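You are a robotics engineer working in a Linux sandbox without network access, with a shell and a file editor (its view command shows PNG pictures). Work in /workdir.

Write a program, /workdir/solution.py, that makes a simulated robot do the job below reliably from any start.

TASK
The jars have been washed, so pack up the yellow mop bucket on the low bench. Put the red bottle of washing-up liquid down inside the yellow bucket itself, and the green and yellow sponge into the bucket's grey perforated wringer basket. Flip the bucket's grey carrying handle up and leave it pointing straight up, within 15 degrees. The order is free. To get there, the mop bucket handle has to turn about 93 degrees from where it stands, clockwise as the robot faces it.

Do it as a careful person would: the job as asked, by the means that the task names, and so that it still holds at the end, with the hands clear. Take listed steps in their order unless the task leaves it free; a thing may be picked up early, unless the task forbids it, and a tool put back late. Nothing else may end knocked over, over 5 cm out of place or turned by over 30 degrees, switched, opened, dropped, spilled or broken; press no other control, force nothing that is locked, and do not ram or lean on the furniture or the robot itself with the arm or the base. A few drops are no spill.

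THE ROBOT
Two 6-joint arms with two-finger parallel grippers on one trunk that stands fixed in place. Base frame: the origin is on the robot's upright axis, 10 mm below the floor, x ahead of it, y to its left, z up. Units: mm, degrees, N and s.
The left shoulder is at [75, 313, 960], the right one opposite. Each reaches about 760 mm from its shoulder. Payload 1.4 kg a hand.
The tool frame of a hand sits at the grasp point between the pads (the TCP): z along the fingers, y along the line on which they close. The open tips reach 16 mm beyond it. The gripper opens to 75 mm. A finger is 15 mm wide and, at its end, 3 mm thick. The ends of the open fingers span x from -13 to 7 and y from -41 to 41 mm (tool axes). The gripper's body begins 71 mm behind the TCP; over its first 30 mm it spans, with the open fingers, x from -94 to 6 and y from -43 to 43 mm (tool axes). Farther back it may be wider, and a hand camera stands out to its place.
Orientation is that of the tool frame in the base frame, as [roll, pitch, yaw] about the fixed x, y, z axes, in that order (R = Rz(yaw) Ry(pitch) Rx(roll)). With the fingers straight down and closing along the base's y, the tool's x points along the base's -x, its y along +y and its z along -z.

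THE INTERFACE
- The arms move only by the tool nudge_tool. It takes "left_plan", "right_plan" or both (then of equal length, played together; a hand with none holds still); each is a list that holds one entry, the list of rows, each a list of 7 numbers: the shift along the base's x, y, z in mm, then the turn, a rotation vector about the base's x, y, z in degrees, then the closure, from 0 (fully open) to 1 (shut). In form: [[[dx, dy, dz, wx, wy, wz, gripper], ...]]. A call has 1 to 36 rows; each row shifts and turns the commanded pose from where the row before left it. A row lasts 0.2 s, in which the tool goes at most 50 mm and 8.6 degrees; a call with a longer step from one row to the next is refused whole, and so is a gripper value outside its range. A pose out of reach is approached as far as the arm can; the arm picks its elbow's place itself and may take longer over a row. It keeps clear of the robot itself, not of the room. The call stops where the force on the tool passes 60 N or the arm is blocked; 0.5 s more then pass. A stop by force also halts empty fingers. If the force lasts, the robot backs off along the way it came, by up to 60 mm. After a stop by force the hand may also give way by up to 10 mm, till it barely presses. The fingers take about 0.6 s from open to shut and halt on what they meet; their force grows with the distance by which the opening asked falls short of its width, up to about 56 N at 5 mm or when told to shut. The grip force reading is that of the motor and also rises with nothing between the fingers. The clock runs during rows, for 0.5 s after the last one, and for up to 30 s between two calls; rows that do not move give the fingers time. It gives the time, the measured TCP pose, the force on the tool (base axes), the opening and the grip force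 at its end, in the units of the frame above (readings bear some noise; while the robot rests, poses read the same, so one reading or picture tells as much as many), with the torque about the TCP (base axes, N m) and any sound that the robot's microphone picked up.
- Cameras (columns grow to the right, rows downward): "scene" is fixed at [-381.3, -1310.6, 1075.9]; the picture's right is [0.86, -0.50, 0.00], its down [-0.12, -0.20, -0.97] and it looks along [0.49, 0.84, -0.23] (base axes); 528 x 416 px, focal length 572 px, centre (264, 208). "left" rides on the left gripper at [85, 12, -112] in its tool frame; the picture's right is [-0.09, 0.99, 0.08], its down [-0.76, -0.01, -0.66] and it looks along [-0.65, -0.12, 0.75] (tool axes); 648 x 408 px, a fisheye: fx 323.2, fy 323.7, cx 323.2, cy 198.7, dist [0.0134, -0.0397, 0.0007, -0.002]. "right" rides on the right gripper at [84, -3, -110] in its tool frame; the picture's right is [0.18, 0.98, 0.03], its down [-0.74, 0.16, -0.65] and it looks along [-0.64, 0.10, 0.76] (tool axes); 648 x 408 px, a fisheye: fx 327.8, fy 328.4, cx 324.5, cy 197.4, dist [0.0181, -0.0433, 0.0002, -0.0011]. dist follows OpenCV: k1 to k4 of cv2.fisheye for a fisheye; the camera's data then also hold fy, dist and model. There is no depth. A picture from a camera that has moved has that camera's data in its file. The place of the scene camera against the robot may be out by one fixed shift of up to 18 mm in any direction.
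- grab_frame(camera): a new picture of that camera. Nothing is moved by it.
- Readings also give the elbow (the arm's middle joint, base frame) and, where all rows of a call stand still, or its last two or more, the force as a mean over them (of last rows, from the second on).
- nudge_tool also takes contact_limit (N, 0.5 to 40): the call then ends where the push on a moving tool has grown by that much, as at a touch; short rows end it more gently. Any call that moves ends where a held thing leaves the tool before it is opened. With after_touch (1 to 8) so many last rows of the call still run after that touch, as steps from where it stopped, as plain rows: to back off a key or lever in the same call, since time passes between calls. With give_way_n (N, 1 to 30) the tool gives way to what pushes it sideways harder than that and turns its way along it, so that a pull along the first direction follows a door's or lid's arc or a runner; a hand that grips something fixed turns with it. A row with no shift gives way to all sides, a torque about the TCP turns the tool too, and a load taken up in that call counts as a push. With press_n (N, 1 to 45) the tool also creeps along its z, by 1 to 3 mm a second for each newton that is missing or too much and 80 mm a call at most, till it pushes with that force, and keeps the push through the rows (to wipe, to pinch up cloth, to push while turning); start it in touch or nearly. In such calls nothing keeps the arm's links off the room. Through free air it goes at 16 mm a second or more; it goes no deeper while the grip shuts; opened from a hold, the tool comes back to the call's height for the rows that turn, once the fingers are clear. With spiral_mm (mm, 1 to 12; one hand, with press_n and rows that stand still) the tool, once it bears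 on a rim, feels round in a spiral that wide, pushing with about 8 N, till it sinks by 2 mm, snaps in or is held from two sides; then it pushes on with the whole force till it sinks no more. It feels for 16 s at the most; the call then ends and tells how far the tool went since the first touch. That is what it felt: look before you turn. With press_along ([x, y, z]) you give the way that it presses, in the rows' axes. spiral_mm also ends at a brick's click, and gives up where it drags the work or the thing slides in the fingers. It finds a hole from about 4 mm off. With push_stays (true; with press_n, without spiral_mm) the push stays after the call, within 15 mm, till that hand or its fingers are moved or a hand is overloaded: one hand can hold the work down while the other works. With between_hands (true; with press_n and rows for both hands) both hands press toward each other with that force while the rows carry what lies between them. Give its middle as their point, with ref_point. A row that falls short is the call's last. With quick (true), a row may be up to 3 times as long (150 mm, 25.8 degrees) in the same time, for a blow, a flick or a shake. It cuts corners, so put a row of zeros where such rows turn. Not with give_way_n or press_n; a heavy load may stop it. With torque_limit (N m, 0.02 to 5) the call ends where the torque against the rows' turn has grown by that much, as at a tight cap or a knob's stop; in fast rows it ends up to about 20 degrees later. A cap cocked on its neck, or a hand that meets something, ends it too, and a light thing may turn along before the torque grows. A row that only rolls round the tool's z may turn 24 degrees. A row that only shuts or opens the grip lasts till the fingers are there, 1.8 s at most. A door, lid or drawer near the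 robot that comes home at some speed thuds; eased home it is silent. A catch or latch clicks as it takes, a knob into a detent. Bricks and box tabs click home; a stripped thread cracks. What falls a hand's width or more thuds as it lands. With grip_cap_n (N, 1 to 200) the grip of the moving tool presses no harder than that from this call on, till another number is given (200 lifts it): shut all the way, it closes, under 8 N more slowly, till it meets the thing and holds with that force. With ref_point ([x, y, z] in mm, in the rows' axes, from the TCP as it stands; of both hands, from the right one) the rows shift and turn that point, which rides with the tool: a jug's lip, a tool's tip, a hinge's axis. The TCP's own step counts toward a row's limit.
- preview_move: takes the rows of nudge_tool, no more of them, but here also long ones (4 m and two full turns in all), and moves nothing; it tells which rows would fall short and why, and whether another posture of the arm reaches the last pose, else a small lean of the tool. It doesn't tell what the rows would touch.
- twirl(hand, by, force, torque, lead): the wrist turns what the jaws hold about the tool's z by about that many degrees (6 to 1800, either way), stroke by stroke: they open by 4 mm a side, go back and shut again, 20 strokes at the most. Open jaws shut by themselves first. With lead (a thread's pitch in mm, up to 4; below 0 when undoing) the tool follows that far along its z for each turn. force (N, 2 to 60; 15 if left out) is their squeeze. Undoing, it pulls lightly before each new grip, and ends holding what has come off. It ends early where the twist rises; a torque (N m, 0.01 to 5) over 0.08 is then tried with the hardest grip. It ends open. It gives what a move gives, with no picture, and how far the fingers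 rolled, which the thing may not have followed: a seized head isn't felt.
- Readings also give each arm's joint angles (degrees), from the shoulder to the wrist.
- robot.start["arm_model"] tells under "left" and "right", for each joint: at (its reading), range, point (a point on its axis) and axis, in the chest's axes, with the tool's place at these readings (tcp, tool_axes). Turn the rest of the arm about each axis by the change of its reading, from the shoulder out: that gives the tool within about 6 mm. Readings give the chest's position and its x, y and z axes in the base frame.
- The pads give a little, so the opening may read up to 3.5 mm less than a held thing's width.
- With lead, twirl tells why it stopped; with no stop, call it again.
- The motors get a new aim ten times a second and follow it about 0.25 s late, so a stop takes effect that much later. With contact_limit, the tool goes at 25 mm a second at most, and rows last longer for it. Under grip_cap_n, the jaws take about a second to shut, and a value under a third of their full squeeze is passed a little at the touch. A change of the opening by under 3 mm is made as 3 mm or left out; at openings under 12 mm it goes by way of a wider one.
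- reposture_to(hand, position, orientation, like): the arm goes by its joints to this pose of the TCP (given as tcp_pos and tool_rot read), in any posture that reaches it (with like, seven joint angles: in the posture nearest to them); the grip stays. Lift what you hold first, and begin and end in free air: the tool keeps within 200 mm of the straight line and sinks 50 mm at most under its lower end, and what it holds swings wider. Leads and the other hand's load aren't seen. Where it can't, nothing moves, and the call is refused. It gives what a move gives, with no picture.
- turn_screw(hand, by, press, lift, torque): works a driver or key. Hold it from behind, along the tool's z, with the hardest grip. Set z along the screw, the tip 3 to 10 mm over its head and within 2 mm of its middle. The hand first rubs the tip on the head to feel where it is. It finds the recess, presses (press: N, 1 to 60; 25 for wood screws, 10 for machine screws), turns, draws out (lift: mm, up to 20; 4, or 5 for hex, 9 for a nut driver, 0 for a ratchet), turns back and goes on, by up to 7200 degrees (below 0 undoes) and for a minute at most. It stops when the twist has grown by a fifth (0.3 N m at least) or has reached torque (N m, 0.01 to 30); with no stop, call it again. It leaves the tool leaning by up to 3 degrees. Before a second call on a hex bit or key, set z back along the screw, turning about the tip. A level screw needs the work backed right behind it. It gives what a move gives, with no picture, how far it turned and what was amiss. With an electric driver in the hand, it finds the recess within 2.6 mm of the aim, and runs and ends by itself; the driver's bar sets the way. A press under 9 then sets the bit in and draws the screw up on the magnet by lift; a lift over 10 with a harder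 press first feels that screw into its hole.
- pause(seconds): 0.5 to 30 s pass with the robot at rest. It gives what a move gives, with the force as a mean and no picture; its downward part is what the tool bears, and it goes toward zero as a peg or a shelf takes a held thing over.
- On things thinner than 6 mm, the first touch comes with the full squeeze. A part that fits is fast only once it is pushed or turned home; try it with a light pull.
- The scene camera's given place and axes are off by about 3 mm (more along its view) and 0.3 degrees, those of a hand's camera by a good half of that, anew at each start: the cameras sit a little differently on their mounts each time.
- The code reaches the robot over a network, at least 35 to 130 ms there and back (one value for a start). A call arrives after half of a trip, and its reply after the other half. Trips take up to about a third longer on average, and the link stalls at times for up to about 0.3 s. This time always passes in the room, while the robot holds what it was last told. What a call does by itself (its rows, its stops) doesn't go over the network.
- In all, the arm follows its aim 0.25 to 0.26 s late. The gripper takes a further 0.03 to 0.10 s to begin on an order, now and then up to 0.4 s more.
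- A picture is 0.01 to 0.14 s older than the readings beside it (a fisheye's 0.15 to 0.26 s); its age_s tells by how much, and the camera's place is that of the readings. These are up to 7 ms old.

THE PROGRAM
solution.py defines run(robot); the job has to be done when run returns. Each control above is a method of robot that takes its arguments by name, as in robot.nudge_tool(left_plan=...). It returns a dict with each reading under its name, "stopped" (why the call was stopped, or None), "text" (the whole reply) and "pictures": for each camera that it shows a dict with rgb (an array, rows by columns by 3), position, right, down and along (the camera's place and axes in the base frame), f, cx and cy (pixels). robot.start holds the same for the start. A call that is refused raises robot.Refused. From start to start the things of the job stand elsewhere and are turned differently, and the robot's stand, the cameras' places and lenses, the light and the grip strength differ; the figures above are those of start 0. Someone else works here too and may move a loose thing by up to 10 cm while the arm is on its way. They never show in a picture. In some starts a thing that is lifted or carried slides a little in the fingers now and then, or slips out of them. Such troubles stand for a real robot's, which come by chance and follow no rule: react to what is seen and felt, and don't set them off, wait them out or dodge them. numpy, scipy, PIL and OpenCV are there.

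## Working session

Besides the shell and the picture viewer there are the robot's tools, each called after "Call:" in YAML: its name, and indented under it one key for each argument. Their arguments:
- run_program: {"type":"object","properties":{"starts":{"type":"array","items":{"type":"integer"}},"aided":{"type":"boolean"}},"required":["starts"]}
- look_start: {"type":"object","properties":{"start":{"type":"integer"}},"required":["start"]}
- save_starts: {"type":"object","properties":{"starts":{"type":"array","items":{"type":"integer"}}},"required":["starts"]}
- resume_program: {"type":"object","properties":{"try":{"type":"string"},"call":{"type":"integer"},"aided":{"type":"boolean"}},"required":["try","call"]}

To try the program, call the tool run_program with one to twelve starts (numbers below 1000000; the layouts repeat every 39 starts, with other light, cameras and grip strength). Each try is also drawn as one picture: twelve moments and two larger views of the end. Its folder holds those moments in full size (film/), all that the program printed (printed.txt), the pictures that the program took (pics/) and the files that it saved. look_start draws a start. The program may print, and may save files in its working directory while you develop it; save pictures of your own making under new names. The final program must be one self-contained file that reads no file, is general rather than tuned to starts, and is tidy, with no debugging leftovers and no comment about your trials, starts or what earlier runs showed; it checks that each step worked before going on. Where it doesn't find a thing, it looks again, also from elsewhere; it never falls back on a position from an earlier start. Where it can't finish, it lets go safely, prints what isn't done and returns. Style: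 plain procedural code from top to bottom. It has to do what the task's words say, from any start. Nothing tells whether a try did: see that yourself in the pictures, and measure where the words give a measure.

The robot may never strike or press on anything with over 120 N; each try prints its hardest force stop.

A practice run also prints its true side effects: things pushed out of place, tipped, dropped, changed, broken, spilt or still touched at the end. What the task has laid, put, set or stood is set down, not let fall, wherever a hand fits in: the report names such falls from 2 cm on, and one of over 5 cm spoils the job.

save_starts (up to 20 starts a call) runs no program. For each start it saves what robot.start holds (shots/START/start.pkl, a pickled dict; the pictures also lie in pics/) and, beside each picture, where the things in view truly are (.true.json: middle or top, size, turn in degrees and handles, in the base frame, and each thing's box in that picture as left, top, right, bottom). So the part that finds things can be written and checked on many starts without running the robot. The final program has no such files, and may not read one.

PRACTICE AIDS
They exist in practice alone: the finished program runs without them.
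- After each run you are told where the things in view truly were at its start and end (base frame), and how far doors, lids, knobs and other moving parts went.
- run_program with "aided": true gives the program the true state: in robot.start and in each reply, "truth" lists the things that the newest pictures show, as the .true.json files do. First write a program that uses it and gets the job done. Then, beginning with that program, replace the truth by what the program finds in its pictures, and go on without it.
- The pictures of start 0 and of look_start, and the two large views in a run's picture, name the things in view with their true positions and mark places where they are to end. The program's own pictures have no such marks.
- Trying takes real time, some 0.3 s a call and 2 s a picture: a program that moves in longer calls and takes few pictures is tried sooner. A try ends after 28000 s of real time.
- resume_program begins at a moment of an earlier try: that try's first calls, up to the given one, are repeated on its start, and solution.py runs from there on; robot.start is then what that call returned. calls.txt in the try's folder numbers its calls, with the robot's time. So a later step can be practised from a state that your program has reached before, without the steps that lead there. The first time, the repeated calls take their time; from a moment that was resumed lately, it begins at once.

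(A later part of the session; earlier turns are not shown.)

```bash
cd /workdir; cat src/g_move.py src/h_plan.py
```

```text
# ---------------------------------------------------------------- moving an arm
# A step that goes wrong raises RuntimeError; run() then frees the hand, looks again and has another go.

def grab(robot, w, camera):
    return make_view(w, camera, robot.grab_frame(camera=camera)['pictures'][camera])


def look(robot, w, camera):
    """A new picture. It also updates the filter, and finds the bucket again if that has been moved."""
    view = grab(robot, w, camera)
    view['tracked'] = track_bucket(w, view)
    if view['tracked'] is False:
        others = [grab(robot, w, name) for name in (SIDE if camera == 'scene' else ['scene'])]
        if not any(track_bucket(w, other) for other in others):
            search_bucket(w, [view, *others])
    return view


def sag(w, hand, q):
    """The degrees by which the joints give for each newton that the held thing weighs."""
    heights = (arm_shape(hand, q[..., None, :] + 0.1 * np.eye(7, 6))[0] @ w['held'])[..., 2, 3] / 1000
    return np.degrees((heights[..., 6:] - heights[..., :6]) / np.radians(0.1) / STIFFNESS)


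def arm_at_rest(w, hand):
    """An arm's orders: the commanded pose, the joint readings meant by it, and its allowances."""
    return {'aim': read_pose(w, hand), 'goal': joints_now(w, hand), 'lead': np.zeros(6), 'trim': np.zeros(6), 'weight': 0}


def send(robot, w, hand, aims, **options):
    """Plays commanded poses as rows. If they are cut short, the arm is given a known commanded pose again."""
    arm, read = w[hand], w['read']
    aims = np.array([arm['aim'], *aims])
    rows = np.c_[np.diff(aims[:, :3, 3], axis=0), turn_between(aims[:-1], aims[1:]), [arm['grip']] * (len(aims) - 1)]
    for i in range(0, len(rows), 36):
        read.update(robot.nudge_tool(**{hand + '_plan': [rows[i:i + 36].tolist()]}, **options))
        arm['aim'] = aims[min(i + 36, len(rows))]
        if read['stopped'] or 'out of reach' in read['text']:
            why = read['stopped'] or 'a pose is out of reach'
            arm.update(arm_at_rest(w, hand))
            read.update(robot.reposture_to(hand=hand, position=read[hand + '_tcp_pos'], orientation=read[hand + '_tool_rot'],
                                           like=read[hand + '_joint angles']))
            raise RuntimeError(why)


def follow(robot, w, hand, goals, speed, weight=None):
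    """Takes the joints through these readings, easing in and out, with orders that allow for friction and load."""
    arm = w[hand]
    orders = [arm_joints(hand, arm['aim'])]
    fine = np.vstack([np.linspace(a, b, 13)[1:] for a, b in zip([arm['goal'], *goals], goals)])
    for q, load in zip(fine, np.linspace(arm['weight'], arm['weight'] if weight is None else weight, len(fine))):
        step = q - arm['goal']
        arm.update(lead=np.clip(arm['lead'] + 2 * step, -FRICTION, FRICTION), goal=q, weight=load,
                   trim=arm['trim'] * np.exp(-abs(step).max() / 4))
        orders.append(q + arm['lead'] + arm['trim'] - (load * sag(w, hand, q) if load else 0))
    orders = np.clip(orders, JOINT_MIN - [0, 0, 4, 0, 0, 0], JOINT_MAX)
    poses = arm_shape(hand, orders)[0]
    steps = np.maximum(np.linalg.norm(np.diff(poses[:, :3, 3], axis=0), axis=1),
                       5 * np.linalg.norm(turn_between(poses[:-1], poses[1:]), axis=1))
    way = np.r_[0, np.cumsum(steps + 1e-6)]
    eased = way[-1] * (1 - cos(np.linspace(0, 180, int(8 * way[-1] / speed) + 3)[1:])) / 2
    send(robot, w, hand, arm_shape(hand, np.column_stack([np.interp(eased, way, joint) for joint in orders.T]))[0])


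def reachable(w, hand, T):
    """The joint readings for a pose, or as near to it as the arm reaches."""
    return np.clip(joints_for(w, hand, T)[0], JOINT_MIN - [0, 0, 3, 0, 0, 0], JOINT_MAX)


def slide(robot, w, hand, T, speed=90, weight=None):
    """Moves the tool straight to a pose."""
    start, s = true_pose(w['state'], hand, w[hand]['goal']), np.linspace(0, 1, 9)[1:, None]
    line = pose((turn(s * turn_between(start, T)) @ start)[:, :3, :3], start[:3, 3] + s * (T - start)[:3, 3])
    follow(robot, w, hand, reachable(w, hand, line), speed, weight)


def lag(w, hand):
    """How far the tool is from where it was sent."""
    return (read_pose(w, hand) - arm_shape(hand, w[hand]['goal'])[0])[:3, 3]


def settle(robot, w, hand):
    """In free air, trims the orders till the tool is where it was sent."""
    arm = w[hand]
    for _ in range(3):
        if np.linalg.norm(lag(w, hand)) < 2.5:
            break
        arm['trim'] = np.clip(arm['trim'] + arm['goal'] - joints_now(w, hand), -2.5, 2.5)
        follow(robot, w, hand, [arm['goal']], 60)


def set_grip(robot, w, hand, width, force=200):
    """Orders an opening. A soft thing that gives way can be reported as lost, so the readings have to tell."""
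    if w[hand]['grip'] != 1 - width / OPEN:
        w[hand]['grip'] = 1 - width / OPEN
        with suppress(RuntimeError):
            send(robot, w, hand, [w[hand]['aim']], grip_cap_n=force)


def holds(w, hand):
    return w['read'][hand + '_width'] > 8 and w['read'][hand + '_grasp_force'] > 0.8


def travel(robot, w, hand, goal, carried=None):
    """Takes the joints to a goal through free air, by a detour if something is in the way."""
    start, width = w[hand]['goal'], w['read'][hand + '_width']

    def least_gap(q):
        T = true_pose(w['state'], hand, q)
        least = room(w, hand, T, width, skip=carried)[1].min(-1)
        if carried:
            points, radii = thing_balls(carried)
            least = np.minimum(least, (gaps(w, carry(T @ w['held'], points), skip=carried) - radii).min(-1))
        return least, T[..., :3, 3]

    def judge(via):
        corners = start, via[:, :6], via[:, 6:], goal
        q = np.concatenate([np.linspace(a, b, 9)[1:] for a, b in zip(corners, corners[1:])])
        least, tips = least_gap(q)
        wanted = (end_gaps[:, None, None] - 3 + 0.25 * np.linalg.norm(tips[:, :, None] - ends, axis=-1)).min(-1)
        near, tight = (lack(least, np.minimum(wanted, margin)) for margin in (45, 18))
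        strides = np.diff(q, axis=0, prepend=np.broadcast_to(start, q[:1].shape)) * [1, 1, 0.8, 0.5, 0.4, 0.25]
        return (near + 5 * tight).sum((0, 1)) + np.sqrt((strides ** 2).sum((0, 2))), near.max(), tight.max()

    end_gaps, ends = least_gap(np.array([start, goal]))
    via = np.linspace(start, goal, 4)[1:3]
    if judge(via.reshape(1, 12))[1] > 0:
        bounds = np.clip(via + np.outer([-1, 1], [25, 55, 45, 45, 25, 30])[:, None], JOINT_MIN + 5, JOINT_MAX - 5)
        via = optimise(lambda p: judge(p)[0], *bounds.reshape(2, 12), 50, 48)[0].reshape(2, 6)
        if judge(via.reshape(1, 12))[2] > 10:
            raise RuntimeError('the arm has no free way')
    follow(robot, w, hand, [*via, goal], 200)


# ---------------------------------------------------------------- choosing poses
# Each planner lets `optimise` judge many candidates p at once, by the reach and the room that they leave.

def bearing(hand, point):
    return atan2(point[..., 1] - ARM_BASE[hand][1], point[..., 0] - ARM_BASE[hand][0])


def span(hand, point):
    return np.hypot(*(point - ARM_BASE[hand])[:2])


def nearest_hand(point):
    return min(SIDE, key=lambda hand: span(hand, point))


def attitude(heading, lean, slope, roll):
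    """A tool that points down, and is then rolled, leant sideways and sloped toward a heading."""
    return (turn(vec(0, 0, heading)) @ turn(vec(0, -slope, 0)) @ turn(vec(lean, 0, 0)) @ turn(vec(0, 0, -roll))
            @ np.diag([-1.0, 1, -1, 1]))


def rising(T, slant, heights):
    """Poses on a way up from T."""
    return shift(np.reshape(heights, (-1, 1, 1)) * vec(slant[:, 0], slant[:, 1], 1)) @ T


def plan_view(w, hand, target, distance, roll=0):
    """Joint readings at which the hand's camera looks down on a point, as steeply as the arm allows."""
    def cost(q):
        T = true_pose(w['state'], hand, q)
        ray = target - (T @ w['mount'][hand])[:, :3, 3]
        astray = np.linalg.norm(unit(ray) - T[:, :3, :3] @ [-sin(22), 0, cos(22)], axis=1)
        misses = np.array([30 * astray, (np.linalg.norm(ray, axis=1) - distance) / 20, (q[:, 4] - 90) / 8, (q[:, 5] - roll) / 10])
        return (misses ** 2).sum(0) + 100 * unit(ray)[:, 2] + 3 * lack(room(w, hand, T, OPEN)[1].min((0, 2)), 50)

    azimuth = np.clip(bearing(hand, target) * SIDE[hand], -35, 90) * SIDE[hand]
    return optimise(cost, [azimuth - 25, -10, 26, -60, 50, -100], [azimuth + 25, 110, 150, 82, 130, 100], 60, 48)[0]


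def plan_push(w, hand, spot, stroke, run_up, short):
    """A pose with the shut fingertips at a spot, or at most `short` along the stroke, in which they alone touch
    anything; and its cost. A push that may not fall short is one that takes the bucket along."""
    along = unit(stroke)
    after = dict(w, state=w['state'] + np.r_[stroke * (short == 0), np.zeros(25)])

    def poses(p):
        return shift(spot + short * p[:, 3:] * along) @ attitude(bearing(hand, spot), *p.T[:3]) @ shift([0, 0, -12])

    def cost(p):
        T = poses(p)
        way = np.array([T, *(shift(h * UP - run_up * along) @ T for h in (25, 65, 110))])
        (spare, arm), (end_spare, end) = room(w, hand, way, 0), room(after, hand, shift(stroke) @ way, 0, skip='bottle')
        arm = np.minimum(arm, end)
        return (((p[:, :3] / [30, 30, 60]) ** 2).sum(1) + 0.5 * short * p[:, 3] + 6 * lack(np.r_[spare, end_spare].min(0), 1)
                + 2 * lack(arm[:2, ..., 16:].min((0, 1, 3)), 18) + lack(arm[2, ..., 30:].min((0, 2)), 15)
                + 2 * lack(arm[3].min((0, 2)), 25))

    p, least_cost = optimise(cost, [-50, -30, -115, 0], [50, 70, 115, 1], 50, 48)
    return poses(p[None])[0], least_cost


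def bottle_places(w, hand, held, p):
    """Ways out from the bottle standing in the bucket, their cost, and by how much they lack room."""
    middle = carry(bucket_pose(w['state']), vec(p[:, 0], p[:, 1], 119))
    ahead = inv(held)[..., :3, 2] - inv(held)[..., :3, 0]
    heading = bearing(hand, middle) + p[:, 2] - atan2(ahead[..., 1], ahead[..., 0])
    way = rising(shift(middle) @ turn(vec(0, 0, heading)) @ inv(held), p[:, 3:], [0, 20, 45, 80, 130, 210, 295])
    spare, arm = room(w, hand, way, RELEASE['bottle'], skip='bottle')
    points, radii = thing_balls('bottle')
    bottle = gaps(w, carry(way @ held, points))[:2] - radii
    least = np.minimum(arm[:2].min((0, 1, 3)), bottle.min((0, 1, 3)) - 3)
    fault = lack(least, 9) + lack(spare.min(0), 4) + lack(arm[3].min((0, 2)), 20)
    return way, lack(least, 25) + 3 * fault + 5 * (p[:, 3:] ** 2).sum(1), fault


def sponge_places(w, hand, held, p):
    """Ways out from the sponge with its low end on the basket's floor, their cost, and by how much they lack room.
    The fingers have to be about level with each other, or the sponge rides out again on the lower one."""
    floor = carry(bucket_pose(w['state']), vec([BASKET_X], 0, BASKET_FLOOR[2] + 3))
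    T = attitude(bearing(hand, floor), p[:, 3], p[:, 4], p[:, 5])
    points, radii = thing_balls('sponge')
    turned = carry(T @ held, points)
    offset = p[:, :3] - np.c_[turned.mean(1)[:, :2], (turned[..., 2] - radii).min(1)]
    x, y, z = np.moveaxis(turned + offset[:, None], -1, 0)
    way = rising(shift(floor + offset) @ T, p[:, 6:], [0, 15, 35, 60, 85, 115, 165])
    spare, arm = room(w, hand, way, RELEASE['sponge'])
    inside = (BASKET_FLOOR[0] + 0.33 * z - np.hypot(x, y) - radii).min(1)
    entry = (gaps(w, carry(way[2:] @ held, points))[:2] - radii).min((0, 1, 3))
    least = np.minimum(arm[:2].min((0, 1, 3)), np.minimum(inside + 6, entry + 3))
    tilt = np.degrees(np.arcsin(abs(T[:, 2, 1])))
    fault = lack(least, 9) + lack(spare.min(0), 2) + lack(arm[3].min((0, 2)), 20) + 0.3 * lack(20, tilt)
    cost = 0.3 * lack(least, 16) + 0.6 * p[:, 2] + 0.4 * z.mean(1) + 2 * (p[:, 6:] ** 2).sum(1) + (tilt / 12) ** 2
    return way, cost + 10 * fault, fault + 0.4 * lack(8, p[:, 2]) + 0.3 * lack(45, z.mean(1))


def bottle_grasps(w, hand, p):
    """Pinches of the standing bottle's cap, and their cost."""
    cap = carry(w['bottle'], vec([0], 0, CAP))
    return shift(cap) @ attitude(bearing(hand, cap) + p[:, 0], 0, p[:, 1], 0), (p[:, 0] / 60) ** 2


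def sponge_top(w):
    """A level frame on top of the sponge, with x along it."""
    sponge = w['sponge']
    return shift(sponge[:3, 3] + abs(sponge[2, :3]) @ [45, 30, 15] * UP) @ turn(atan2(sponge[1, 0], sponge[0, 0]) * UP)


def sponge_grasps(w, hand, p):
    """Pinches across the sponge, from either end, and their cost: deep, square and central ones hold best."""
    end, along, depth, lean, skew, slope = p.T
    T = (sponge_top(w) @ turn(vec(0, 0, 180 * (end > 0))) @ shift(vec(along, 0, -depth)) @ turn(vec(lean, 0, 0))
         @ attitude(skew, 0, slope, 0))
    return T, 1.5 * lack(depth, 12) + (lean / 6) ** 2 + (skew / 4) ** 2 + (along / 16) ** 2


GRASPS = {'bottle': (bottle_grasps, [-110, -25], [110, 50]),
          'sponge': (sponge_grasps, [-1, -28, 7, -12, -10, -45], [1, 28, 14, 12, 10, 55])}
PLACES = {'bottle': (bottle_places, [-140, -75, -130, -0.3, -0.3], [-75, 75, 130, 0.3, 0.3]),
          'sponge': (sponge_places, [-45, -45, 0, -50, -20, -118, -0.6, -0.6], [45, 45, 45, 50, 75, 118, 0.6, 0.6])}


def plan_grasp(w, hand, name):
    """The grasp that best suits both picking a thing up and putting it in, and by how much each lacks room."""
    (grasps, low, high), (places, place_low, place_high) = GRASPS[name], PLACES[name]

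    def judge(p):
        T, cost = grasps(w, hand, p[:, :len(low)])
        spare, arm = room(w, hand, np.array([T, T @ shift([0, 0, -50]), shift(70 * UP) @ T]), OPEN, skip=name)
        fault = (lack(spare.min(0), 2) + lack(arm[2].min((0, 2)), 3) + lack(arm[2, ..., 30:].min((0, 2)), 12)
                 + lack(arm[:2].min((0, 1, 3)), 10) + lack(arm[3].min((0, 2)), 20))
        comfort = 0.1 * lack(arm[[0, 1, 3]].min((0, 1, 3)), 50) + 0.1 * lack(spare.min(0), 15)
        _, place_cost, place_fault = places(w, hand, inv(T) @ w[name], p[:, len(low):])
        return cost + 12 * fault + comfort + place_cost, T, fault, place_fault

    found = []
    for quarter in np.ndindex(2, 2):
        bounds = np.array([low + place_low, high + place_high])
        bounds[quarter, [0, 1]] = bounds[:, :2].mean(0)
        found.append(optimise(lambda p: judge(p)[0], *bounds, 7 * bounds.shape[1], 60))
    return [part[0] for part in judge(min(found, key=lambda entry: entry[1])[0][None])[1:]]


def plan_place(w, hand, name):
    """The way out, in the bucket's frame, from where the held thing is best put down, and its lack of room."""
    places, low, high = PLACES[name]
    p, _ = optimise(lambda p: places(w, hand, w['held'], p)[1], low, high, 80, 150)
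    way, _, fault = places(w, hand, w['held'], p[None])
    return inv(bucket_pose(w['state'])) @ way[:, 0], fault[0]


def handle_stroke(w, hand, p, angles):
    """Poses in which the edge of the shut fingers bears on the handle at these angles; also how steeply that edge
    meets it, and the way outward from the bow. p holds the spot on the bow, the tool's attitude and its change."""
    frames, face = bucket_pose(w['state']) @ handle_frame(angles), np.sign(w['handle'])
    spot = carry(frames, ring(np.add(HANDLE, [HANDLE_BAR[0], HANDLE_BAR[0], -face * HANDLE_BAR[1]]), p[:, 0] - 90))
    out = unit(vec(sin(p[:, 0]) / HANDLE[0], -cos(p[:, 0]) / HANDLE[1], 0)) @ np.swapaxes(frames[:, :3, :3], 1, 2)
    lift = face * frames[:, None, :3, 2]
    progress = np.clip(1 - abs(angles) / 75, 0, 1)[:, None, None]
    T = attitude(bearing(hand, spot), *np.moveaxis(p[:, 1:4] + progress * p[:, 4:], -1, 0))
    middles = carry(T, np.array([[7.0, 7, 0], [7, -7, 0], [-17, 5, 0], [-17, -5, 0]]))
    edges = middles - carry(T, np.array([[6.0, 3, 15], [6, -3, 15], [-8, 3, 16], [-8, -3, 16]]))
    normal = np.cross(np.cross(out, lift), edges.mean(2))
    first = (middles * normal[:, :, None]).sum(-1).argmax(-1)[..., None, None]
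    middle, edge = (np.take_along_axis(points, first, 2)[:, :, 0] for points in (middles, edges))
    return shift(spot - middle) @ T, atan2((edge * lift).sum(-1), (edge * out).sum(-1)), out


def plan_handle(w, hand):
    """The cost and the p of the best stroke that wedges under the handle and swings it upright."""
    angles = w['handle'] * np.array([1, 1, 0.8, 0.55, 0.3, 0])

    def cost(p):
        T, ramp, out = handle_stroke(w, hand, p, angles)
        T[0] = shift(30 * out[0]) @ T[0]
        spare, arm = room(w, hand, T, 0, angles[:, None])
        return (abs(ramp[0] - 10 - 0.62 * abs(angles[0])) + lack(30, abs(ramp[-1] - 10)) + 5 * lack(spare.min(0), 5)
                + 2 * lack(np.minimum(arm[0], arm[1] + 3)[..., 16:].min((0, 2)), 12) + 2 * lack(arm[2:].min((0, 1, 3)), 30)
                + ((p / [20, 300, 300, 80, 20, 20, 20]) ** 2).sum(1))

    return optimise(cost, [-62, -70, -30, -115, -50, -50, -50], [62, 70, 80, 115, 50, 50, 50])[::-1]
```

```bash
cd /workdir; cat src/i_steps.py; cat dev.py; cat lg.sh
```

```text
# ---------------------------------------------------------------- the steps of the job

def inspect(robot, w, hand, target, distance):
    """Parks the other arm and looks down on a point with this one."""
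    other = next(name for name in SIDE if name != hand)
    if not np.allclose(w[other]['goal'], PARK[other]):
        travel(robot, w, other, PARK[other])
    travel(robot, w, hand, plan_view(w, hand, target, distance))
    set_grip(robot, w, hand, OPEN)
    return look(robot, w, hand)


def calibrate(robot, w, hand):
    """Looks at the bucket with the wrist turned either way, which tells the joints' errors apart."""
    for roll, distance in ((-80, 480), (80, 400)):
        travel(robot, w, hand, plan_view(w, hand, w['state'][:3] + 200 * UP, distance, roll))
        look(robot, w, hand)


def bucket_stays(robot, w, hand):
    before = bucket_pose(w['state'])
    for camera in (hand, 'scene'):
        look(robot, w, camera)
    return np.linalg.norm(carry(bucket_pose(w['state']) - before, vec([-120, 120], 0, 0)), axis=1).max() < 15


def find_bucket(robot, w, views):
    """Finds the bucket in the views, or else in new ones from high up on either side."""
    for azimuth in (-35, 0, -60, 30):
        if search_bucket(w, views):
            return True
        for hand, side in SIDE.items():
            follow(robot, w, hand, [np.array([azimuth * side, 0, 85, 75, 90, 0])], 150)
        views[:] = [grab(robot, w, camera) for camera in ('scene', *SIDE)]
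    return search_bucket(w, views)


def beside_bucket(w, left, ahead=0):
    away = unit(w['state'][:3] * [1, 1, 0])
    return w['state'][:3] + left * np.cross(UP, away) + ahead * away


def find_thing(robot, w, name):
    """Looks for a thing on the bench, where it last was and then all round the bucket. Gives the hand to take it."""
    side = 1 if name == 'bottle' else -1
    for left, ahead in ((None, None), (280, 0), (0, -200), (-280, 0), (200, 220), (-200, 220), (420, -150)):
        if left is not None:
            spot = beside_bucket(w, side * left, ahead)
            seen = spot_thing(w, inspect(robot, w, nearest_hand(spot), spot, 660), name)
            seen = spot_thing(w, look(robot, w, 'scene'), name) if seen is None else seen
        else:
            seen = w[name]
        for _ in range(3):
            if seen is None:
                break
            w[name], spot = seen, seen[:3, 3] + (name == 'bottle') * 60 * seen[:3, 2]
            hand = nearest_hand(spot)
            seen = spot_thing(w, inspect(robot, w, hand, spot, 290), name)
            if seen is not None and np.linalg.norm((seen - w[name])[:3, 3]) < 40:
                w[name] = seen
                return hand
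    raise RuntimeError(f'the {name} is not to be seen on the bench')


def push(robot, w, hand, spot, stroke, run_up, short=0):
    """Sets the shut fingertips down at a spot, moves them by a stroke, making up for the arm's give, and lifts them."""
    T, cost = plan_push(w, hand, spot, stroke, run_up, short)
    if cost > 60:
        raise RuntimeError('there is no room for a push')
    along = unit(stroke)
    near, above = (shift(height * UP - run_up * along) @ T for height in (25, 110))
    set_grip(robot, w, hand, 0)
    travel(robot, w, hand, reachable(w, hand, above))
    if not bucket_stays(robot, w, hand):
        raise RuntimeError('the bucket has been moved')
    for goal, speed in ((near, 90), (T, 40), (shift(stroke) @ T, 35)):
        slide(robot, w, hand, goal, speed)
    slide(robot, w, hand, shift(stroke + np.clip(-lag(w, hand) @ along, 0, 45) * along) @ T, 35)
    back = shift(stroke + (run_up if short else -20) * along)
    for goal, speed in ((near, 40), (above, 90)):
        slide(robot, w, hand, back @ goal, speed)


def draw_sponge(robot, w, hand):
    """Wipes the sponge toward the arm, with the fingertips as near to its middle as they reach."""
    spot = sponge_top(w)[:3, 3] - 5 * UP
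    push(robot, w, hand, spot, 55 * unit((ARM_BASE[hand] - spot) * [1, 1, 0]), 30, 55)


def slide_bucket(robot, w, spot, distance):
    """Pushes the bucket lengthwise from a spot 15 mm off its wall, in its own frame, and sees how far it went."""
    hand = nearest_hand(carry(bucket_pose(w['state']), spot[None])[0])
    inspect(robot, w, hand, w['state'][:3] + 200 * UP, 420)
    before = bucket_pose(w['state'])
    push(robot, w, hand, carry(before, spot[None])[0], (distance + 15 * np.sign(distance)) * before[:3, 0], 15)
    w['state'][:3] += distance * before[:3, 0]
    w['cov'][:4, :4] += np.diag([12.0, 12, 0, 5]) ** 2
    bucket_stays(robot, w, hand)
    inspect(robot, w, hand, w['state'][:3] + 200 * UP, 420)
    w['drawn'] += (w['state'][:3] - before[:3, 3]) @ before[:3, 0]


def draw_bucket_near(robot, w, hand, name, fault):
    """Draws the bucket lengthwise toward the arm, if that makes the room which the arm lacks. Tells if it did."""
    bucket, best = bucket_pose(w['state']), (min(fault - 1, 6), 0)
    end = np.sign((ARM_BASE[hand] - bucket[:3, 3]) @ bucket[:3, 0])
    for distance in (30, 50, 70, 90, 110):
        if best[0] > 1 and abs(w['drawn'] + end * distance) <= 125:
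            nearer = dict(w, state=w['state'] + np.r_[end * distance * bucket[:3, 0], np.zeros(25)])
            best = min(best, (sum(plan_grasp(nearer, hand, name)[1:]), distance))
    if best[1]:
        slide_bucket(robot, w, vec(BASKET_X + 58 if end > 0 else -154, 0, 200), end * best[1])
    return best[1] > 0


def push_bucket_back(robot, w):
    """Pushes the bucket, low on its wall so that it does not tip, back by as much as it was drawn near."""
    if abs(w['drawn']) > 25:
        end = np.sign(w['drawn'])
        slide_bucket(robot, w, vec(end * 186, 0, 120), -w['drawn'])
    return abs(w['drawn']) <= 25


def pick_up(robot, w, hand, name, grasp):
    """Takes a last look from close by, grips the thing, lifts it and weighs it."""
    back = shift([0, 0, -50])
    travel(robot, w, hand, reachable(w, hand, grasp @ back))
    for trust in (0.5, 0):
        view = look(robot, w, hand)
        seen = refit_thing(w, view, name, w[name], [30, 30, 25, 0, 0, 25])
        moved = np.full(3, 99) if seen is None else (seen - w[name])[:3, 3]
        line = unit((grasp - camera_pose(w['state'], view))[:3, 3])
        across = moved - (moved @ line) * line
        if seen is None or np.linalg.norm(across) > 25:
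            raise RuntimeError(f'the {name} is no longer where it was')
        grasp, w[name] = shift(across + trust * np.clip(moved @ line, -12, 12) * line) @ np.array([grasp, w[name]])
        slide(robot, w, hand, grasp @ back, 60)
        settle(robot, w, hand)
    slide(robot, w, hand, grasp, 60)
    settle(robot, w, hand)
    if np.linalg.norm(lag(w, hand)) < 9:
        set_grip(robot, w, hand, 0 if name == 'bottle' else 22 + 29 * abs(w[name][2, 2]))
    if not holds(w, hand):
        set_grip(robot, w, hand, OPEN)
        slide(robot, w, hand, grasp @ shift([0, 0, -50]))
        raise RuntimeError(f'the fingers did not get round the {name}')
    w['held'], w['holding'] = inv(tool_pose(w, hand)) @ w[name], (hand, name)
    slide(robot, w, hand, shift(40 * UP) @ grasp, 70, 9.0 * (name == 'bottle'))
    if name == 'bottle':
        give = sag(w, hand, w[hand]['goal']) / FRICTION
        extra = (joints_now(w, hand) - w[hand]['goal']) / FRICTION @ give / (give @ give)
        follow(robot, w, hand, [w[hand]['goal']], 60, np.clip(9.0 + extra, 0, 15))


def set_down(robot, w, hand, name, T):
    """Lowers the held thing onto what is under T, lets that take its weight, and opens the fingers."""
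    slide(robot, w, hand, shift(-4 * UP) @ T, 35)
    for _ in range(1 + (name == 'bottle')):
        w[hand]['trim'] = np.zeros(6)
        follow(robot, w, hand, [joints_now(w, hand)], 60, 0.0)
    w['holding'], w[name] = None, tool_pose(w, hand) @ w['held']
    set_grip(robot, w, hand, RELEASE[name])


def put_in(robot, w, hand, name):
    """Carries the held thing over the bucket and lowers it in stages, backing out if anything has changed."""
    for _ in range(4):
        way, fault = plan_place(w, hand, name)
        if fault > 8:
            break
        travel(robot, w, hand, reachable(w, hand, bucket_pose(w['state']) @ way[-1]), name)
        for stage in (5, 3, 1):
            if not holds(w, hand):
                raise RuntimeError(f'the {name} has slipped out')
            if not bucket_stays(robot, w, hand):
                break
            settle(robot, w, hand)
            slide(robot, w, hand, bucket_pose(w['state']) @ way[stage])
            if np.linalg.norm(lag(w, hand)) > 22:
                break
        else:
            settle(robot, w, hand)
            set_down(robot, w, hand, name, bucket_pose(w['state']) @ way[0])
            look(robot, w, hand)
            follow(robot, w, hand, reachable(w, hand, bucket_pose(w['state']) @ way[1:6]), 70)
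            return
        rise(robot, w, hand)
    raise RuntimeError(f'the {name} does not go in')


def rise(robot, w, hand):
    """Lifts a hand that is over the bucket straight out of it, with what it holds."""
    T = tool_pose(w, hand)
    x, y, z = (inv(bucket_pose(w['state'])) @ T)[:3, 3]
    clear = {None: 335, 'sponge': 385, 'bottle': 505}[w['holding'] and w['holding'][1]]
    if ellipse_gap(x, y, *RIM[:2]) < 0 and z < clear:
        slide(robot, w, hand, shift((clear - z) * UP) @ T, 70)


def is_packed(robot, w, name):
    """Looks for the thing in its place, from above and then past the basket from either side."""
    for aside, distance in ((0, 420), (-200, 520), (200, 520)):
        spot = carry(bucket_pose(w['state']), vec([BASKET_X if name == 'sponge' else -105], aside, 185))[0]
        hand = nearest_hand(spot) if aside else w['handled'][name]
        if shows_packed(w, inspect(robot, w, hand, spot, distance), name):
            return True
    return False


def pack(robot, w, name):
    """One go at getting a thing to its place, or at bringing it or the bucket within reach."""
    if name in w['handled']:
        if is_packed(robot, w, name):
            return True
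        del w['handled'][name]
    hand = find_thing(robot, w, name)
    grasp, pick_fault, place_fault = plan_grasp(w, hand, name)
    if name == 'sponge' and pick_fault > 1 and span(hand, w[name][:3, 3]) > 460:
        draw_sponge(robot, w, hand)
    elif pick_fault > 10:
        raise RuntimeError(f'the {name} is out of reach')
    elif place_fault < 2 or not draw_bucket_near(robot, w, hand, name, pick_fault + place_fault):
        pick_up(robot, w, hand, name, grasp)
        w['handled'][name] = hand
        put_in(robot, w, hand, name)
    return False


def raise_handle(robot, w):
    """One stroke that swings the handle upright. Tells if it then stands so."""
    (cost, p), hand = min(((plan_handle(w, hand), hand) for hand in SIDE), key=lambda entry: entry[0][0])

    def touching(angles, off):
        T, _, out = handle_stroke(w, hand, p[None], np.array(angles, float))
        return shift(off * out[:, 0]) @ T[:, 0]

    face = np.sign(w['handle'])
    start = np.clip(w['handle'] + 10 * face, -HANDLE_DOWN, HANDLE_DOWN)
    inspect(robot, w, hand, w['state'][:3] + 250 * UP, 400)
    set_grip(robot, w, hand, 0)
    travel(robot, w, hand, reachable(w, hand, shift(40 * UP) @ touching([start], 35)[0]))
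    if not bucket_stays(robot, w, hand):
        raise RuntimeError('the bucket has been moved')
    slide(robot, w, hand, touching([start], 25)[0])
    settle(robot, w, hand)
    follow(robot, w, hand, reachable(w, hand, touching(np.linspace(start, 0, 16), -8)), 35)
    follow(robot, w, hand, reachable(w, hand, np.r_[touching([10 * face], -8), touching([15 * face], 45)]), 60)
    w['handle'] = 0.0
    views = [inspect(robot, w, hand, w['state'][:3] + 330 * UP, 420), look(robot, w, 'scene')]
    w['handle'], clarity = spot_handle(w, views)
    return abs(w['handle']) <= 7


def free_hands(robot, w):
    """After a mishap: lifts the hands out of the bucket, and puts what is still held back where it came from."""
    if w['holding'] and not holds(w, w['holding'][0]):
        w['holding'] = None
    look(robot, w, 'scene')
    for hand in SIDE:
        rise(robot, w, hand)
    if w['holding']:
        hand, name = w['holding']
        T = w[name] @ inv(w['held'])
        travel(robot, w, hand, reachable(w, hand, shift(40 * UP) @ T), name)
        set_down(robot, w, hand, name, T)
        slide(robot, w, hand, T @ shift([0, 0, -60]))
    return True


def attempt(robot, w, step, times, *arguments):
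    """Repeats a step till it tells that it is done."""
    for _ in range(times):
        try:
            if free_hands(robot, w) and step(robot, w, *arguments):
                return True
        except (RuntimeError, robot.Refused) as mishap:
            print(f'Trying again: {mishap}')
    return False


def run(robot):
    w = {'read': dict(robot.start), 'mount': {}, 'state': np.r_[500, 0, 385, np.zeros(25)], 'cov': first_covariance(),
         'handle': HANDLE_DOWN, 'jar': None, 'bottle': None, 'sponge': None, 'held': pose(), 'holding': None,
         'handled': {}, 'drawn': 0.0}
    for hand in SIDE:
        w[hand] = dict(arm_at_rest(w, hand), grip=0.0)
    views = [make_view(w, camera, picture) for camera, picture in robot.start['pictures'].items()]
    if not find_bucket(robot, w, views):
        print('Nothing is done: the mop bucket is not to be seen.')
        return
    for hand, name in (('left', 'bottle'), ('right', 'sponge')):
        views.append(inspect(robot, w, hand, beside_bucket(w, 280 * SIDE[hand]), 680))
        w['jar'] = spot_jar(w, views)
        calibrate(robot, w, hand)
        w[name] = spot_thing(w, views[-1], name)
    basket_is_far = bucket_pose(w['state'])[:2, 0] @ unit(w['state'][:2]) > 0.2
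    done = {}
    for name in ('sponge', 'bottle') if basket_is_far else ('bottle', 'sponge'):
        done[name] = attempt(robot, w, pack, 6, name)
        done['bucket back'] = attempt(robot, w, push_bucket_back, 3)
    done['handle'] = attempt(robot, w, raise_handle, 5)
    attempt(robot, w, free_hands, 2)
    for hand in SIDE:
        travel(robot, w, hand, PARK[hand])
    print(done)


# ================= DEV wrapper
import pickle as _pk, traceback as _tb, time as _time, copy as _copy, sys as _sys
class _Spy:
    def __init__(s, robot):
        s.r=robot; s.start=robot.start; s.Refused=robot.Refused; s.log=[]; s.calls=[]; s.last=dict(robot.start); s.truth={}; s.w=None
        s.note(robot.start)
        for c,p in robot.start['pictures'].items(): s.pic(c,p)
    def note(s,r):
        for t in r.get('truth') or []: s.truth.setdefault(t['name'],{}).update(t)
    def pic(s,c,p):
        st=[f.name for f in _tb.extract_stack() if f.name not in('call','wrapped','pic','grab','look','run','attempt','<module>') and not f.name.startswith('_run')]
        s.log.append(dict(tag=f"c{len(s.calls)} {'/'.join(st[-2:])}",cam=c,pic=p,truth=_copy.deepcopy(s.truth),w=s.w and _copy.deepcopy({k:v for k,v in s.w.items() if k!='read'}),read={k:v for k,v in s.last.items() if k not in('pictures','truth','text')}))
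    def __getattr__(s,name):
        def call(**kw):
            r=getattr(s.r,name)(**kw); s.last.update(r); s.note(r)
            s.calls.append((name,kw,{k:v for k,v in r.items() if k!='pictures'}))
            if name=='grab_frame': s.pic(kw['camera'],r['pictures'][kw['camera']])
            else:
                x=[l for l in r['text'].splitlines() if not l.startswith(('t:','left_','right_','chest','left joints allow','right joints allow','stops so far','stopped','hardest'))]
                if x: print('!',len(s.calls)-1,' / '.join(x))
            return r
        return call
def _tt(n):
    t=SPY.truth.get({'bottle':'washing-up liquid'}.get(n,n))
    if not t: return np.zeros(3),0,0
    if n=='bottle': return np.array(t['centre']),t['yaw'],t['tilt']
    c=np.array(t['corners'])[:,:2];d=max([c[1]-c[0],c[2]-c[1]],key=np.linalg.norm)
    return np.array(t['centre']),atan2(d[1],d[0]),t['top_z']-t['centre'][2]
def _e(n,P):
    if P is None: return 'None'
    c,y,t=_tt(n); return f"{P[:3,3]-c} dyaw {(atan2(P[1,0],P[0,0])-y+90)%180-90:.0f} tilt {np.degrees(np.arccos(np.clip(P[2,2],-1,1))):.0f}/{t}"
def _B(w):
    hd=SPY.truth.get('mop bucket handle')
    return f"B {w['state'][:3]-hd['pivot']+246*UP} {hd['pivot'][:2]} {hd['now']}" if hd else f"B {w['state'][:4]}"
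def _h(w,h): return f"{h[0]} lag {lag(w,h)} w {w['read'][h+'_width']} {w['read'][h+'_grasp_force']}"
def _P(*a): print(f"[{len(SPY.log)-1} c{len(SPY.calls)} t{SPY.last['t']:.0f}]",*a)
def _hook(name,after,before=None):
    f=globals()[name]
    def wrapped(*a,**k):
        if before: before(*a,**k)
        r=f(*a,**k)
        if after: after(r,*a,**k)
        return r
    globals()[name]=wrapped
_M={}
_hook('make_view',lambda r,w,*a:setattr(SPY,'w',w))
_hook('fit_thing',lambda r,*a:_M.update(m=round(r[1],2)))
_hook('optimise',lambda r,*a:_M.update(p=r[0],c=round(r[1],1)))
_hook('spot_thing',lambda r,w,v,n:_P('spot',n,v['camera'],_e(n,r),_M.get('m'),_B(w)))
_hook('refit_thing',lambda r,w,v,n,*a:_P('refit',n,_e(n,r),_M.get('m'),'was',_e(n,w[n]),_B(w)))
_hook('spot_jar',lambda r,*a:_P('jar',r,SPY.truth.get('jar lid',{}).get('centre')))
_hook('search_bucket',lambda r,w,v:print('SEARCH' if len(SPY.log)>3 else 'search',len(SPY.log)-1,r,w['state'][:4]-_M['s'],_B(w)),lambda w,v:_M.update(s=w['state'][:4].copy()))
_hook('plan_grasp',lambda r,w,h,n:_P('plan',n,h,np.round(r[1:],1),'q',joints_for(w,h,r[0])[0].round(),'held',(inv(r[0])@w[n])[:3,3].round()))
_hook('plan_place',lambda r,w,h,n:_P('place',round(r[1],1),_M['p'],_h(w,h),f"W {w[h]['weight']:.1f}",_e(n,tool_pose(w,h)@w['held'])))
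_hook('plan_push',lambda r,w,h,s,d,*a:_P('push',s,d,round(r[1]),_M['p']))
_hook('plan_handle',lambda r,w,h:_P('plan_handle',h,round(r[0],1),r[1].round()))
_hook('spot_handle',lambda r,w,v:print('handle',np.round(r),_B(w)))
_hook('is_packed',lambda r,rb,w,n:_P('packed',n,r,carry(inv(bucket_pose(w['state'])),_tt(n)[0][None])[0],_tt(n)[2],_B(w)))
_hook('slide_bucket',lambda r,rb,w,s,d:print('drawn',round(d),round(w['drawn']),round(w['state'][3]),_B(w)))
def _grip(r,rb,w,h,width,*a):
    fn=_sys._getframe(2).f_code.co_name
    if fn in('pick_up','set_down','stand_up'): rb.grab_frame(camera=h); _P('grip',fn,_h(w,h),_B(w))
_hook('set_grip',_grip)
def _sl(r,rb,w,h,*a):
    fn=_sys._getframe(2).f_code.co_name
    if fn!='slide': _P('  mv',fn,_h(w,h),_e(w['holding'][1],tool_pose(w,h)@w['held']) if w['holding'] else '',_B(w))
_hook('slide',_sl);_hook('follow',lambda r,rb,w,h,*a:_sys._getframe(2).f_code.co_name in('slide','travel','settle') or _P('  fl',_sys._getframe(2).f_code.co_name,_h(w,h),_B(w)))
_run=run
def run(robot):
    global SPY
    np.set_printoptions(precision=1,suppress=True,linewidth=200)
    SPY=_Spy(robot)
    import io,contextlib
    buf=io.StringIO()
    with contextlib.redirect_stdout(buf):
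        try: _run(SPY)
        except Exception: print('CRASH',_tb.format_exc()[-900:].replace('\n','\nCRASH '))
    open('full.txt','w').write(buf.getvalue())
    print(*[l[:110] for l in buf.getvalue().splitlines() if l.startswith(('Trying','CRASH','{','Not','Done','!'))][-12:],sep='\n')
    _pk.dump(SPY.log,open('log.pkl','wb')); _pk.dump(SPY.calls,open('calls.pkl','wb'))
# lg.sh run from to [grep -v pattern]
sed -n "$2,$3p" runs/$1/full.txt | sed 's/  */ /g; s/\[ /[/g; s/ \]/]/g; s/\.0\b//g' | cut -c1-160
```

```bash
cd /workdir; wc -l runs/019_start0/full.txt runs/019_start34/full.txt runs/019_start11/full.txt; sh lg.sh 019_start0 1 75
```

```text
  180 runs/019_start0/full.txt
   90 runs/019_start34/full.txt
   84 runs/019_start11/full.txt
  354 total
search 2 True [146.3 48.2 3.9 162.4] B [11.3 -4.8 -4.1] [635, 53] 93
[3 c3 t11] jar [520. -650. 388.5] [512, -636, 810]
[5 c8 t25] spot bottle left [3.5 -10.3 -1.5] dyaw -8 tilt 0/0 0.62 B [8.8 -0.2 -4.5] [635, 53] 93
[6 c11 t40] jar [520. -674. 387.7] [512, -636, 810]
[8 c16 t56] spot sponge right [-6.9 -12.3 -2.4] dyaw 1 tilt 0/15 0.64 B [8.7 -4.7 -5.4] [635, 53] 93
[10 c20 t72] spot bottle left [6.4 -2.9 -1.9] dyaw 1 tilt 0/0 0.58 B [9.6 -4.4 -4.9] [635, 53] 93
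[10 c20 t72] plan bottle left [0. 83.4] q [2. 77. 96. -38. 89. -1.] held [69. 0. 58.]
[10 c20 t72] plan bottle left [0. 40.7] q [4. 77. 96. -38. 96. 5.] held [69. 0. 58.]
[10 c20 t72] plan bottle left [0. 19.1] q [5. 76. 94. -34. 101. 9.] held [68. 0. 60.]
[10 c20 t72] plan bottle left [0. 18.8] q [9. 77. 92. -30. 114. 22.] held [69. 0. 58.]
[10 c20 t72] plan bottle left [0. 8.8] q [13. 85. 61. 24. 135. 69.] held [66. 0. 61.]
[10 c20 t72] plan bottle left [0. 1.8] q [10. 78. 79. -2. 122. 43.] held [61. 0. 66.]
[11 c22 t92] push [527.1 83.4 588.4] [-119.8 35.6 0.] 6 [-0.7 9.6 -6.1 0.7]
[13 c27 t99] mv push l lag [-1.1 1.2 0.2] w 0 42.8 B [10.1 -3.7 -5.2] [635, 53] 93
[13 c28 t101] mv push l lag [-1.3 0.3 -1.] w 0 43.3 B [10.1 -3.7 -5.2] [635, 53] 93
[13 c29 t108] mv push l lag [35.7 -11.7 12.6] w 0 43.1 B [78.1 -19.7 -14.2] [567, 69] 93
[13 c30 t110] mv push l lag [46.1 -16.2 13.4] w 0 42.7 B [103.1 -23.7 -20.2] [542, 73] 93
[13 c31 t114] mv push l lag [-0.6 2.1 -0.3] w 0 43.5 B [105.1 -22.7 -5.2] [540, 72] 93
[13 c32 t116] mv push l lag [-0.2 1.6 -1.2] w 0 43.2 B [105.1 -22.7 -5.2] [540, 72] 93
drawn 110 97 161 B [9. -2.8 -6.] [540, 72] 93
[18 c40 t124] spot bottle left [7.3 -0.7 -3.1] dyaw 2 tilt 0/0 0.62 B [8. -4.1 -6.1] [540, 72] 93
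[18 c40 t124] plan bottle left [0. 8.5] q [13. 86. 58. 24. 135. 69.] held [66. 0. 62.]
[20 c43 t132] refit bottle [-8.7 -17.2 6.1] dyaw 27 tilt 0/0 0.93 was [7.3 -0.7 -3.1] dyaw 2 tilt 0/0 B [8.1 -4. -6.1] [540, 72] 93
[20 c44 t134] mv pick_up l lag [-0.4 1.3 -1.9] w 75.1 0.2 B [8.1 -4. -6.1] [540, 72] 93
[21 c45 t134] refit bottle [13.9 -31.8 -17.4] dyaw 18 tilt 0/0 0.75 was [-9.8 -14.7 6.9] dyaw 2 tilt 0/0 B [8.4 -7.2 -6.1] [540, 72] 93
[21 c46 t136] mv pick_up l lag [0.7 1.6 0.4] w 75.1 0.1 B [8.4 -7.2 -6.1] [540, 72] 93
[21 c47 t138] mv pick_up l lag [-0.4 1.1 -0.1] w 75.1 0 B [8.4 -7.2 -6.1] [540, 72] 93
[22 c49 t140] grip pick_up l lag [3.9 2. 0.7] w 29.7 56.5 B [8.4 -7.2 -6.1] [540, 72] 93
[22 c50 t143] mv pick_up l lag [0.5 -1.9 3.9] w 29.7 56.1 [8.1 -3.3 -10.2] dyaw 2 tilt 2/1 B [8.4 -7.2 -6.1] [540, 72] 93
[22 c51 t144] fl pick_up l lag [-0.9 -1.8 3.2] w 29.7 56.2 B [8.4 -7.2 -6.1] [540, 72] 93
[22 c51 t144] place 9.1 [-110.2 -43.8 9.4 -0. -0.1] l lag [-0.9 -1.8 3.2] w 29.7 56.2 W 8.2 [8.3 -3.3 -9.9] dyaw 2 tilt 2/1
Trying again: the bottle does not go in
[23 c54 t150] mv set_down l lag [2.5 -1. 6.1] w 29.7 56.4 [7.1 0. -9.] dyaw 2 tilt 1/1 B [8.1 -4.7 -6.1] [540, 72] 93
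[23 c55 t152] fl set_down l lag [-2.3 0.8 -1.5] w 29.7 55.7 B [8.1 -4.7 -6.1] [540, 72] 93
[23 c56 t153] fl set_down l lag [0.8 0.9 0.1] w 29.7 56.1 B [8.1 -4.7 -6.1] [540, 72] 93
[24 c58 t154] grip set_down l lag [1.8 1. 0.2] w 43.7 0.1 B [8.1 -4.7 -6.1] [540, 72] 93
[24 c59 t156] mv free_hands l lag [-0. -0.3 -1.6] w 43.7 0.1 B [8.1 -4.7 -6.1] [540, 72] 93
[27 c67 t178] packed bottle False [61.1 -240.5 119.] 0 B [7.9 -3.5 -7.] [540, 72] 93
[28 c70 t191] spot bottle left [6.1 -0.7 -4.2] dyaw -0 tilt 0/0 0.54 B [7.9 -3.1 -7.2] [540, 72] 93
[28 c70 t191] plan bottle left [0. 10.2] q [12. 86. 57. 27. 136. 72.] held [66. 0. 61.]
[29 c72 t199] refit bottle [-5.2 22. -18.] dyaw 25 tilt 0/0 0.94 was [6.1 -0.7 -4.2] dyaw -0 tilt 0/0 B [7.5 -4.9 -7.2] [540, 72] 93
[29 c73 t201] mv pick_up l lag [2.3 0.5 -1.7] w 74.8 0.1 B [7.5 -4.9 -7.2] [540, 72] 93
[30 c77 t204] refit bottle [-18.3 33.9 3.1] dyaw 20 tilt 0/0 0.72 was [-0.8 8.7 -21.9] dyaw -0 tilt 0/0 B [7.6 -4.9 -7.2] [540, 72] 93
[30 c78 t206] mv pick_up l lag [-0.1 2.3 1.6] w 74.8 0.1 B [7.6 -4.9 -7.2] [540, 72] 93
[30 c80 t210] mv pick_up l lag [-0.3 1.9 0.2] w 74.8 0.1 B [7.6 -4.9 -7.2] [540, 72] 93
[31 c82 t211] grip pick_up l lag [4. 2.9 0.5] w 30 55.9 B [7.6 -4.9 -7.2] [540, 72] 93
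[31 c83 t214] mv pick_up l lag [-2. -0.1 3.4] w 30 56.2 [0.3 4.3 -6.9] dyaw 0 tilt 2/0 B [7.6 -4.9 -7.2] [540, 72] 93
[31 c84 t215] fl pick_up l lag [-2.3 0.4 3.] w 30 56.5 B [7.6 -4.9 -7.2] [540, 72] 93
[31 c84 t215] place 9.7 [-110.1 -44.5 8.6 0. -0.] l lag [-2.3 0.4 3.] w 30 56.5 W 8.8 [-0.1 4.7 -7.3] dyaw 0 tilt 2/1
Trying again: the bottle does not go in
[32 c87 t221] mv set_down l lag [4.1 2.2 7.4] w 30 55.9 [-0.8 6.3 -6.6] dyaw 0 tilt 1/1 B [8.3 -4. -7.2] [540, 72] 93
[32 c88 t223] fl set_down l lag [-4. 0.4 -3.] w 30 56.3 B [8.3 -4. -7.2] [540, 72] 93
[32 c89 t224] fl set_down l lag [0.4 0.4 0.] w 30 55.9 B [8.3 -4. -7.2] [540, 72] 93
[33 c91 t225] grip set_down l lag [0.5 0.3 -0.6] w 44 0.1 B [8.3 -4. -7.2] [540, 72] 93
[33 c92 t227] mv free_hands l lag [0.6 0.5 -1.3] w 44 0 B [8.3 -4. -7.2] [540, 72] 93
[36 c100 t249] packed bottle False [67.2 -234.6 119.3] 0 B [9.6 -3.7 -7.3] [540, 72] 93
[37 c103 t263] spot bottle left [3.5 1.7 -4.5] dyaw -1 tilt 0/0 0.55 B [9.3 -3.4 -7.5] [540, 72] 93
[37 c103 t263] plan bottle left [0. 17.5] q [12. 84. 64. 18. 136. 69.] held [67. 0. 60.]
[38 c105 t271] refit bottle [-1.7 25.1 4.2] dyaw -0 tilt 0/0 0.75 was [3.5 1.7 -4.5] dyaw -1 tilt 0/0 B [8.8 -4.6 -7.5] [540, 72] 93
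[38 c106 t273] mv pick_up l lag [-2.9 -0.6 -2.3] w 75.1 0.1 B [8.8 -4.6 -7.5] [540, 72] 93
[39 c108 t274] refit bottle [-1. 3.8 -1.6] dyaw 22 tilt 0/0 0.76 was [4.6 7.6 -0.6] dyaw -1 tilt 0/0 B [8.7 -5.3 -7.5] [540, 72] 93
[39 c109 t275] mv pick_up l lag [2.1 1.4 0.7] w 75.1 0 B [8.7 -5.3 -7.5] [540, 72] 93
[39 c111 t279] mv pick_up l lag [0.6 1.1 0.4] w 75.1 0 B [8.7 -5.3 -7.5] [540, 72] 93
[40 c113 t280] grip pick_up l lag [2.6 1.9 0.3] w 30 56 B [8.7 -5.3 -7.5] [540, 72] 93
[40 c114 t283] mv pick_up l lag [-1.7 -1.2 2.9] w 30 56.4 [5.2 6.2 -2.] dyaw -2 tilt 1/0 B [8.7 -5.3 -7.5] [540, 72] 93
[40 c115 t284] fl pick_up l lag [-1.5 -0.7 3.2] w 30 56.4 B [8.7 -5.3 -7.5] [540, 72] 93
[40 c115 t284] place 12.3 [-104.6 -52. 11.7 0.1 -0.] l lag [-1.5 -0.7 3.2] w 30 56.4 W 8.7 [4.5 6.8 -1.7] dyaw -2 tilt 1/0
Trying again: the bottle does not go in
[41 c118 t290] mv set_down l lag [3.2 0.5 7.5] w 30 56.2 [2.3 7.7 -1.1] dyaw -1 tilt 1/1 B [8.3 -4. -7.5] [540, 72] 93
[41 c119 t292] fl set_down l lag [-3. 2. -3.] w 30 55.9 B [8.3 -4. -7.5] [540, 72] 93
[41 c120 t294] fl set_down l lag [-0.2 0.7 0.3] w 30 55.7 B [8.3 -4. -7.5] [540, 72] 93
[42 c122 t295] grip set_down l lag [-0.1 0.7 0.3] w 44 0 B [8.3 -4. -7.5] [540, 72] 93
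[42 c123 t297] mv free_hands l lag [-0. 0.5 -2.2] w 44 0.1 B [8.3 -4. -7.5] [540, 72] 93
[45 c131 t319] packed bottle False [70.8 -231.1 119.5] 0 B [9.5 -3.6 -7.5] [540, 72] 93
[46 c134 t332] spot bottle left [4.9 0. -4.6] dyaw -2 tilt 0/0 0.54 B [9.2 -3.1 -7.6] [540, 72] 93
```

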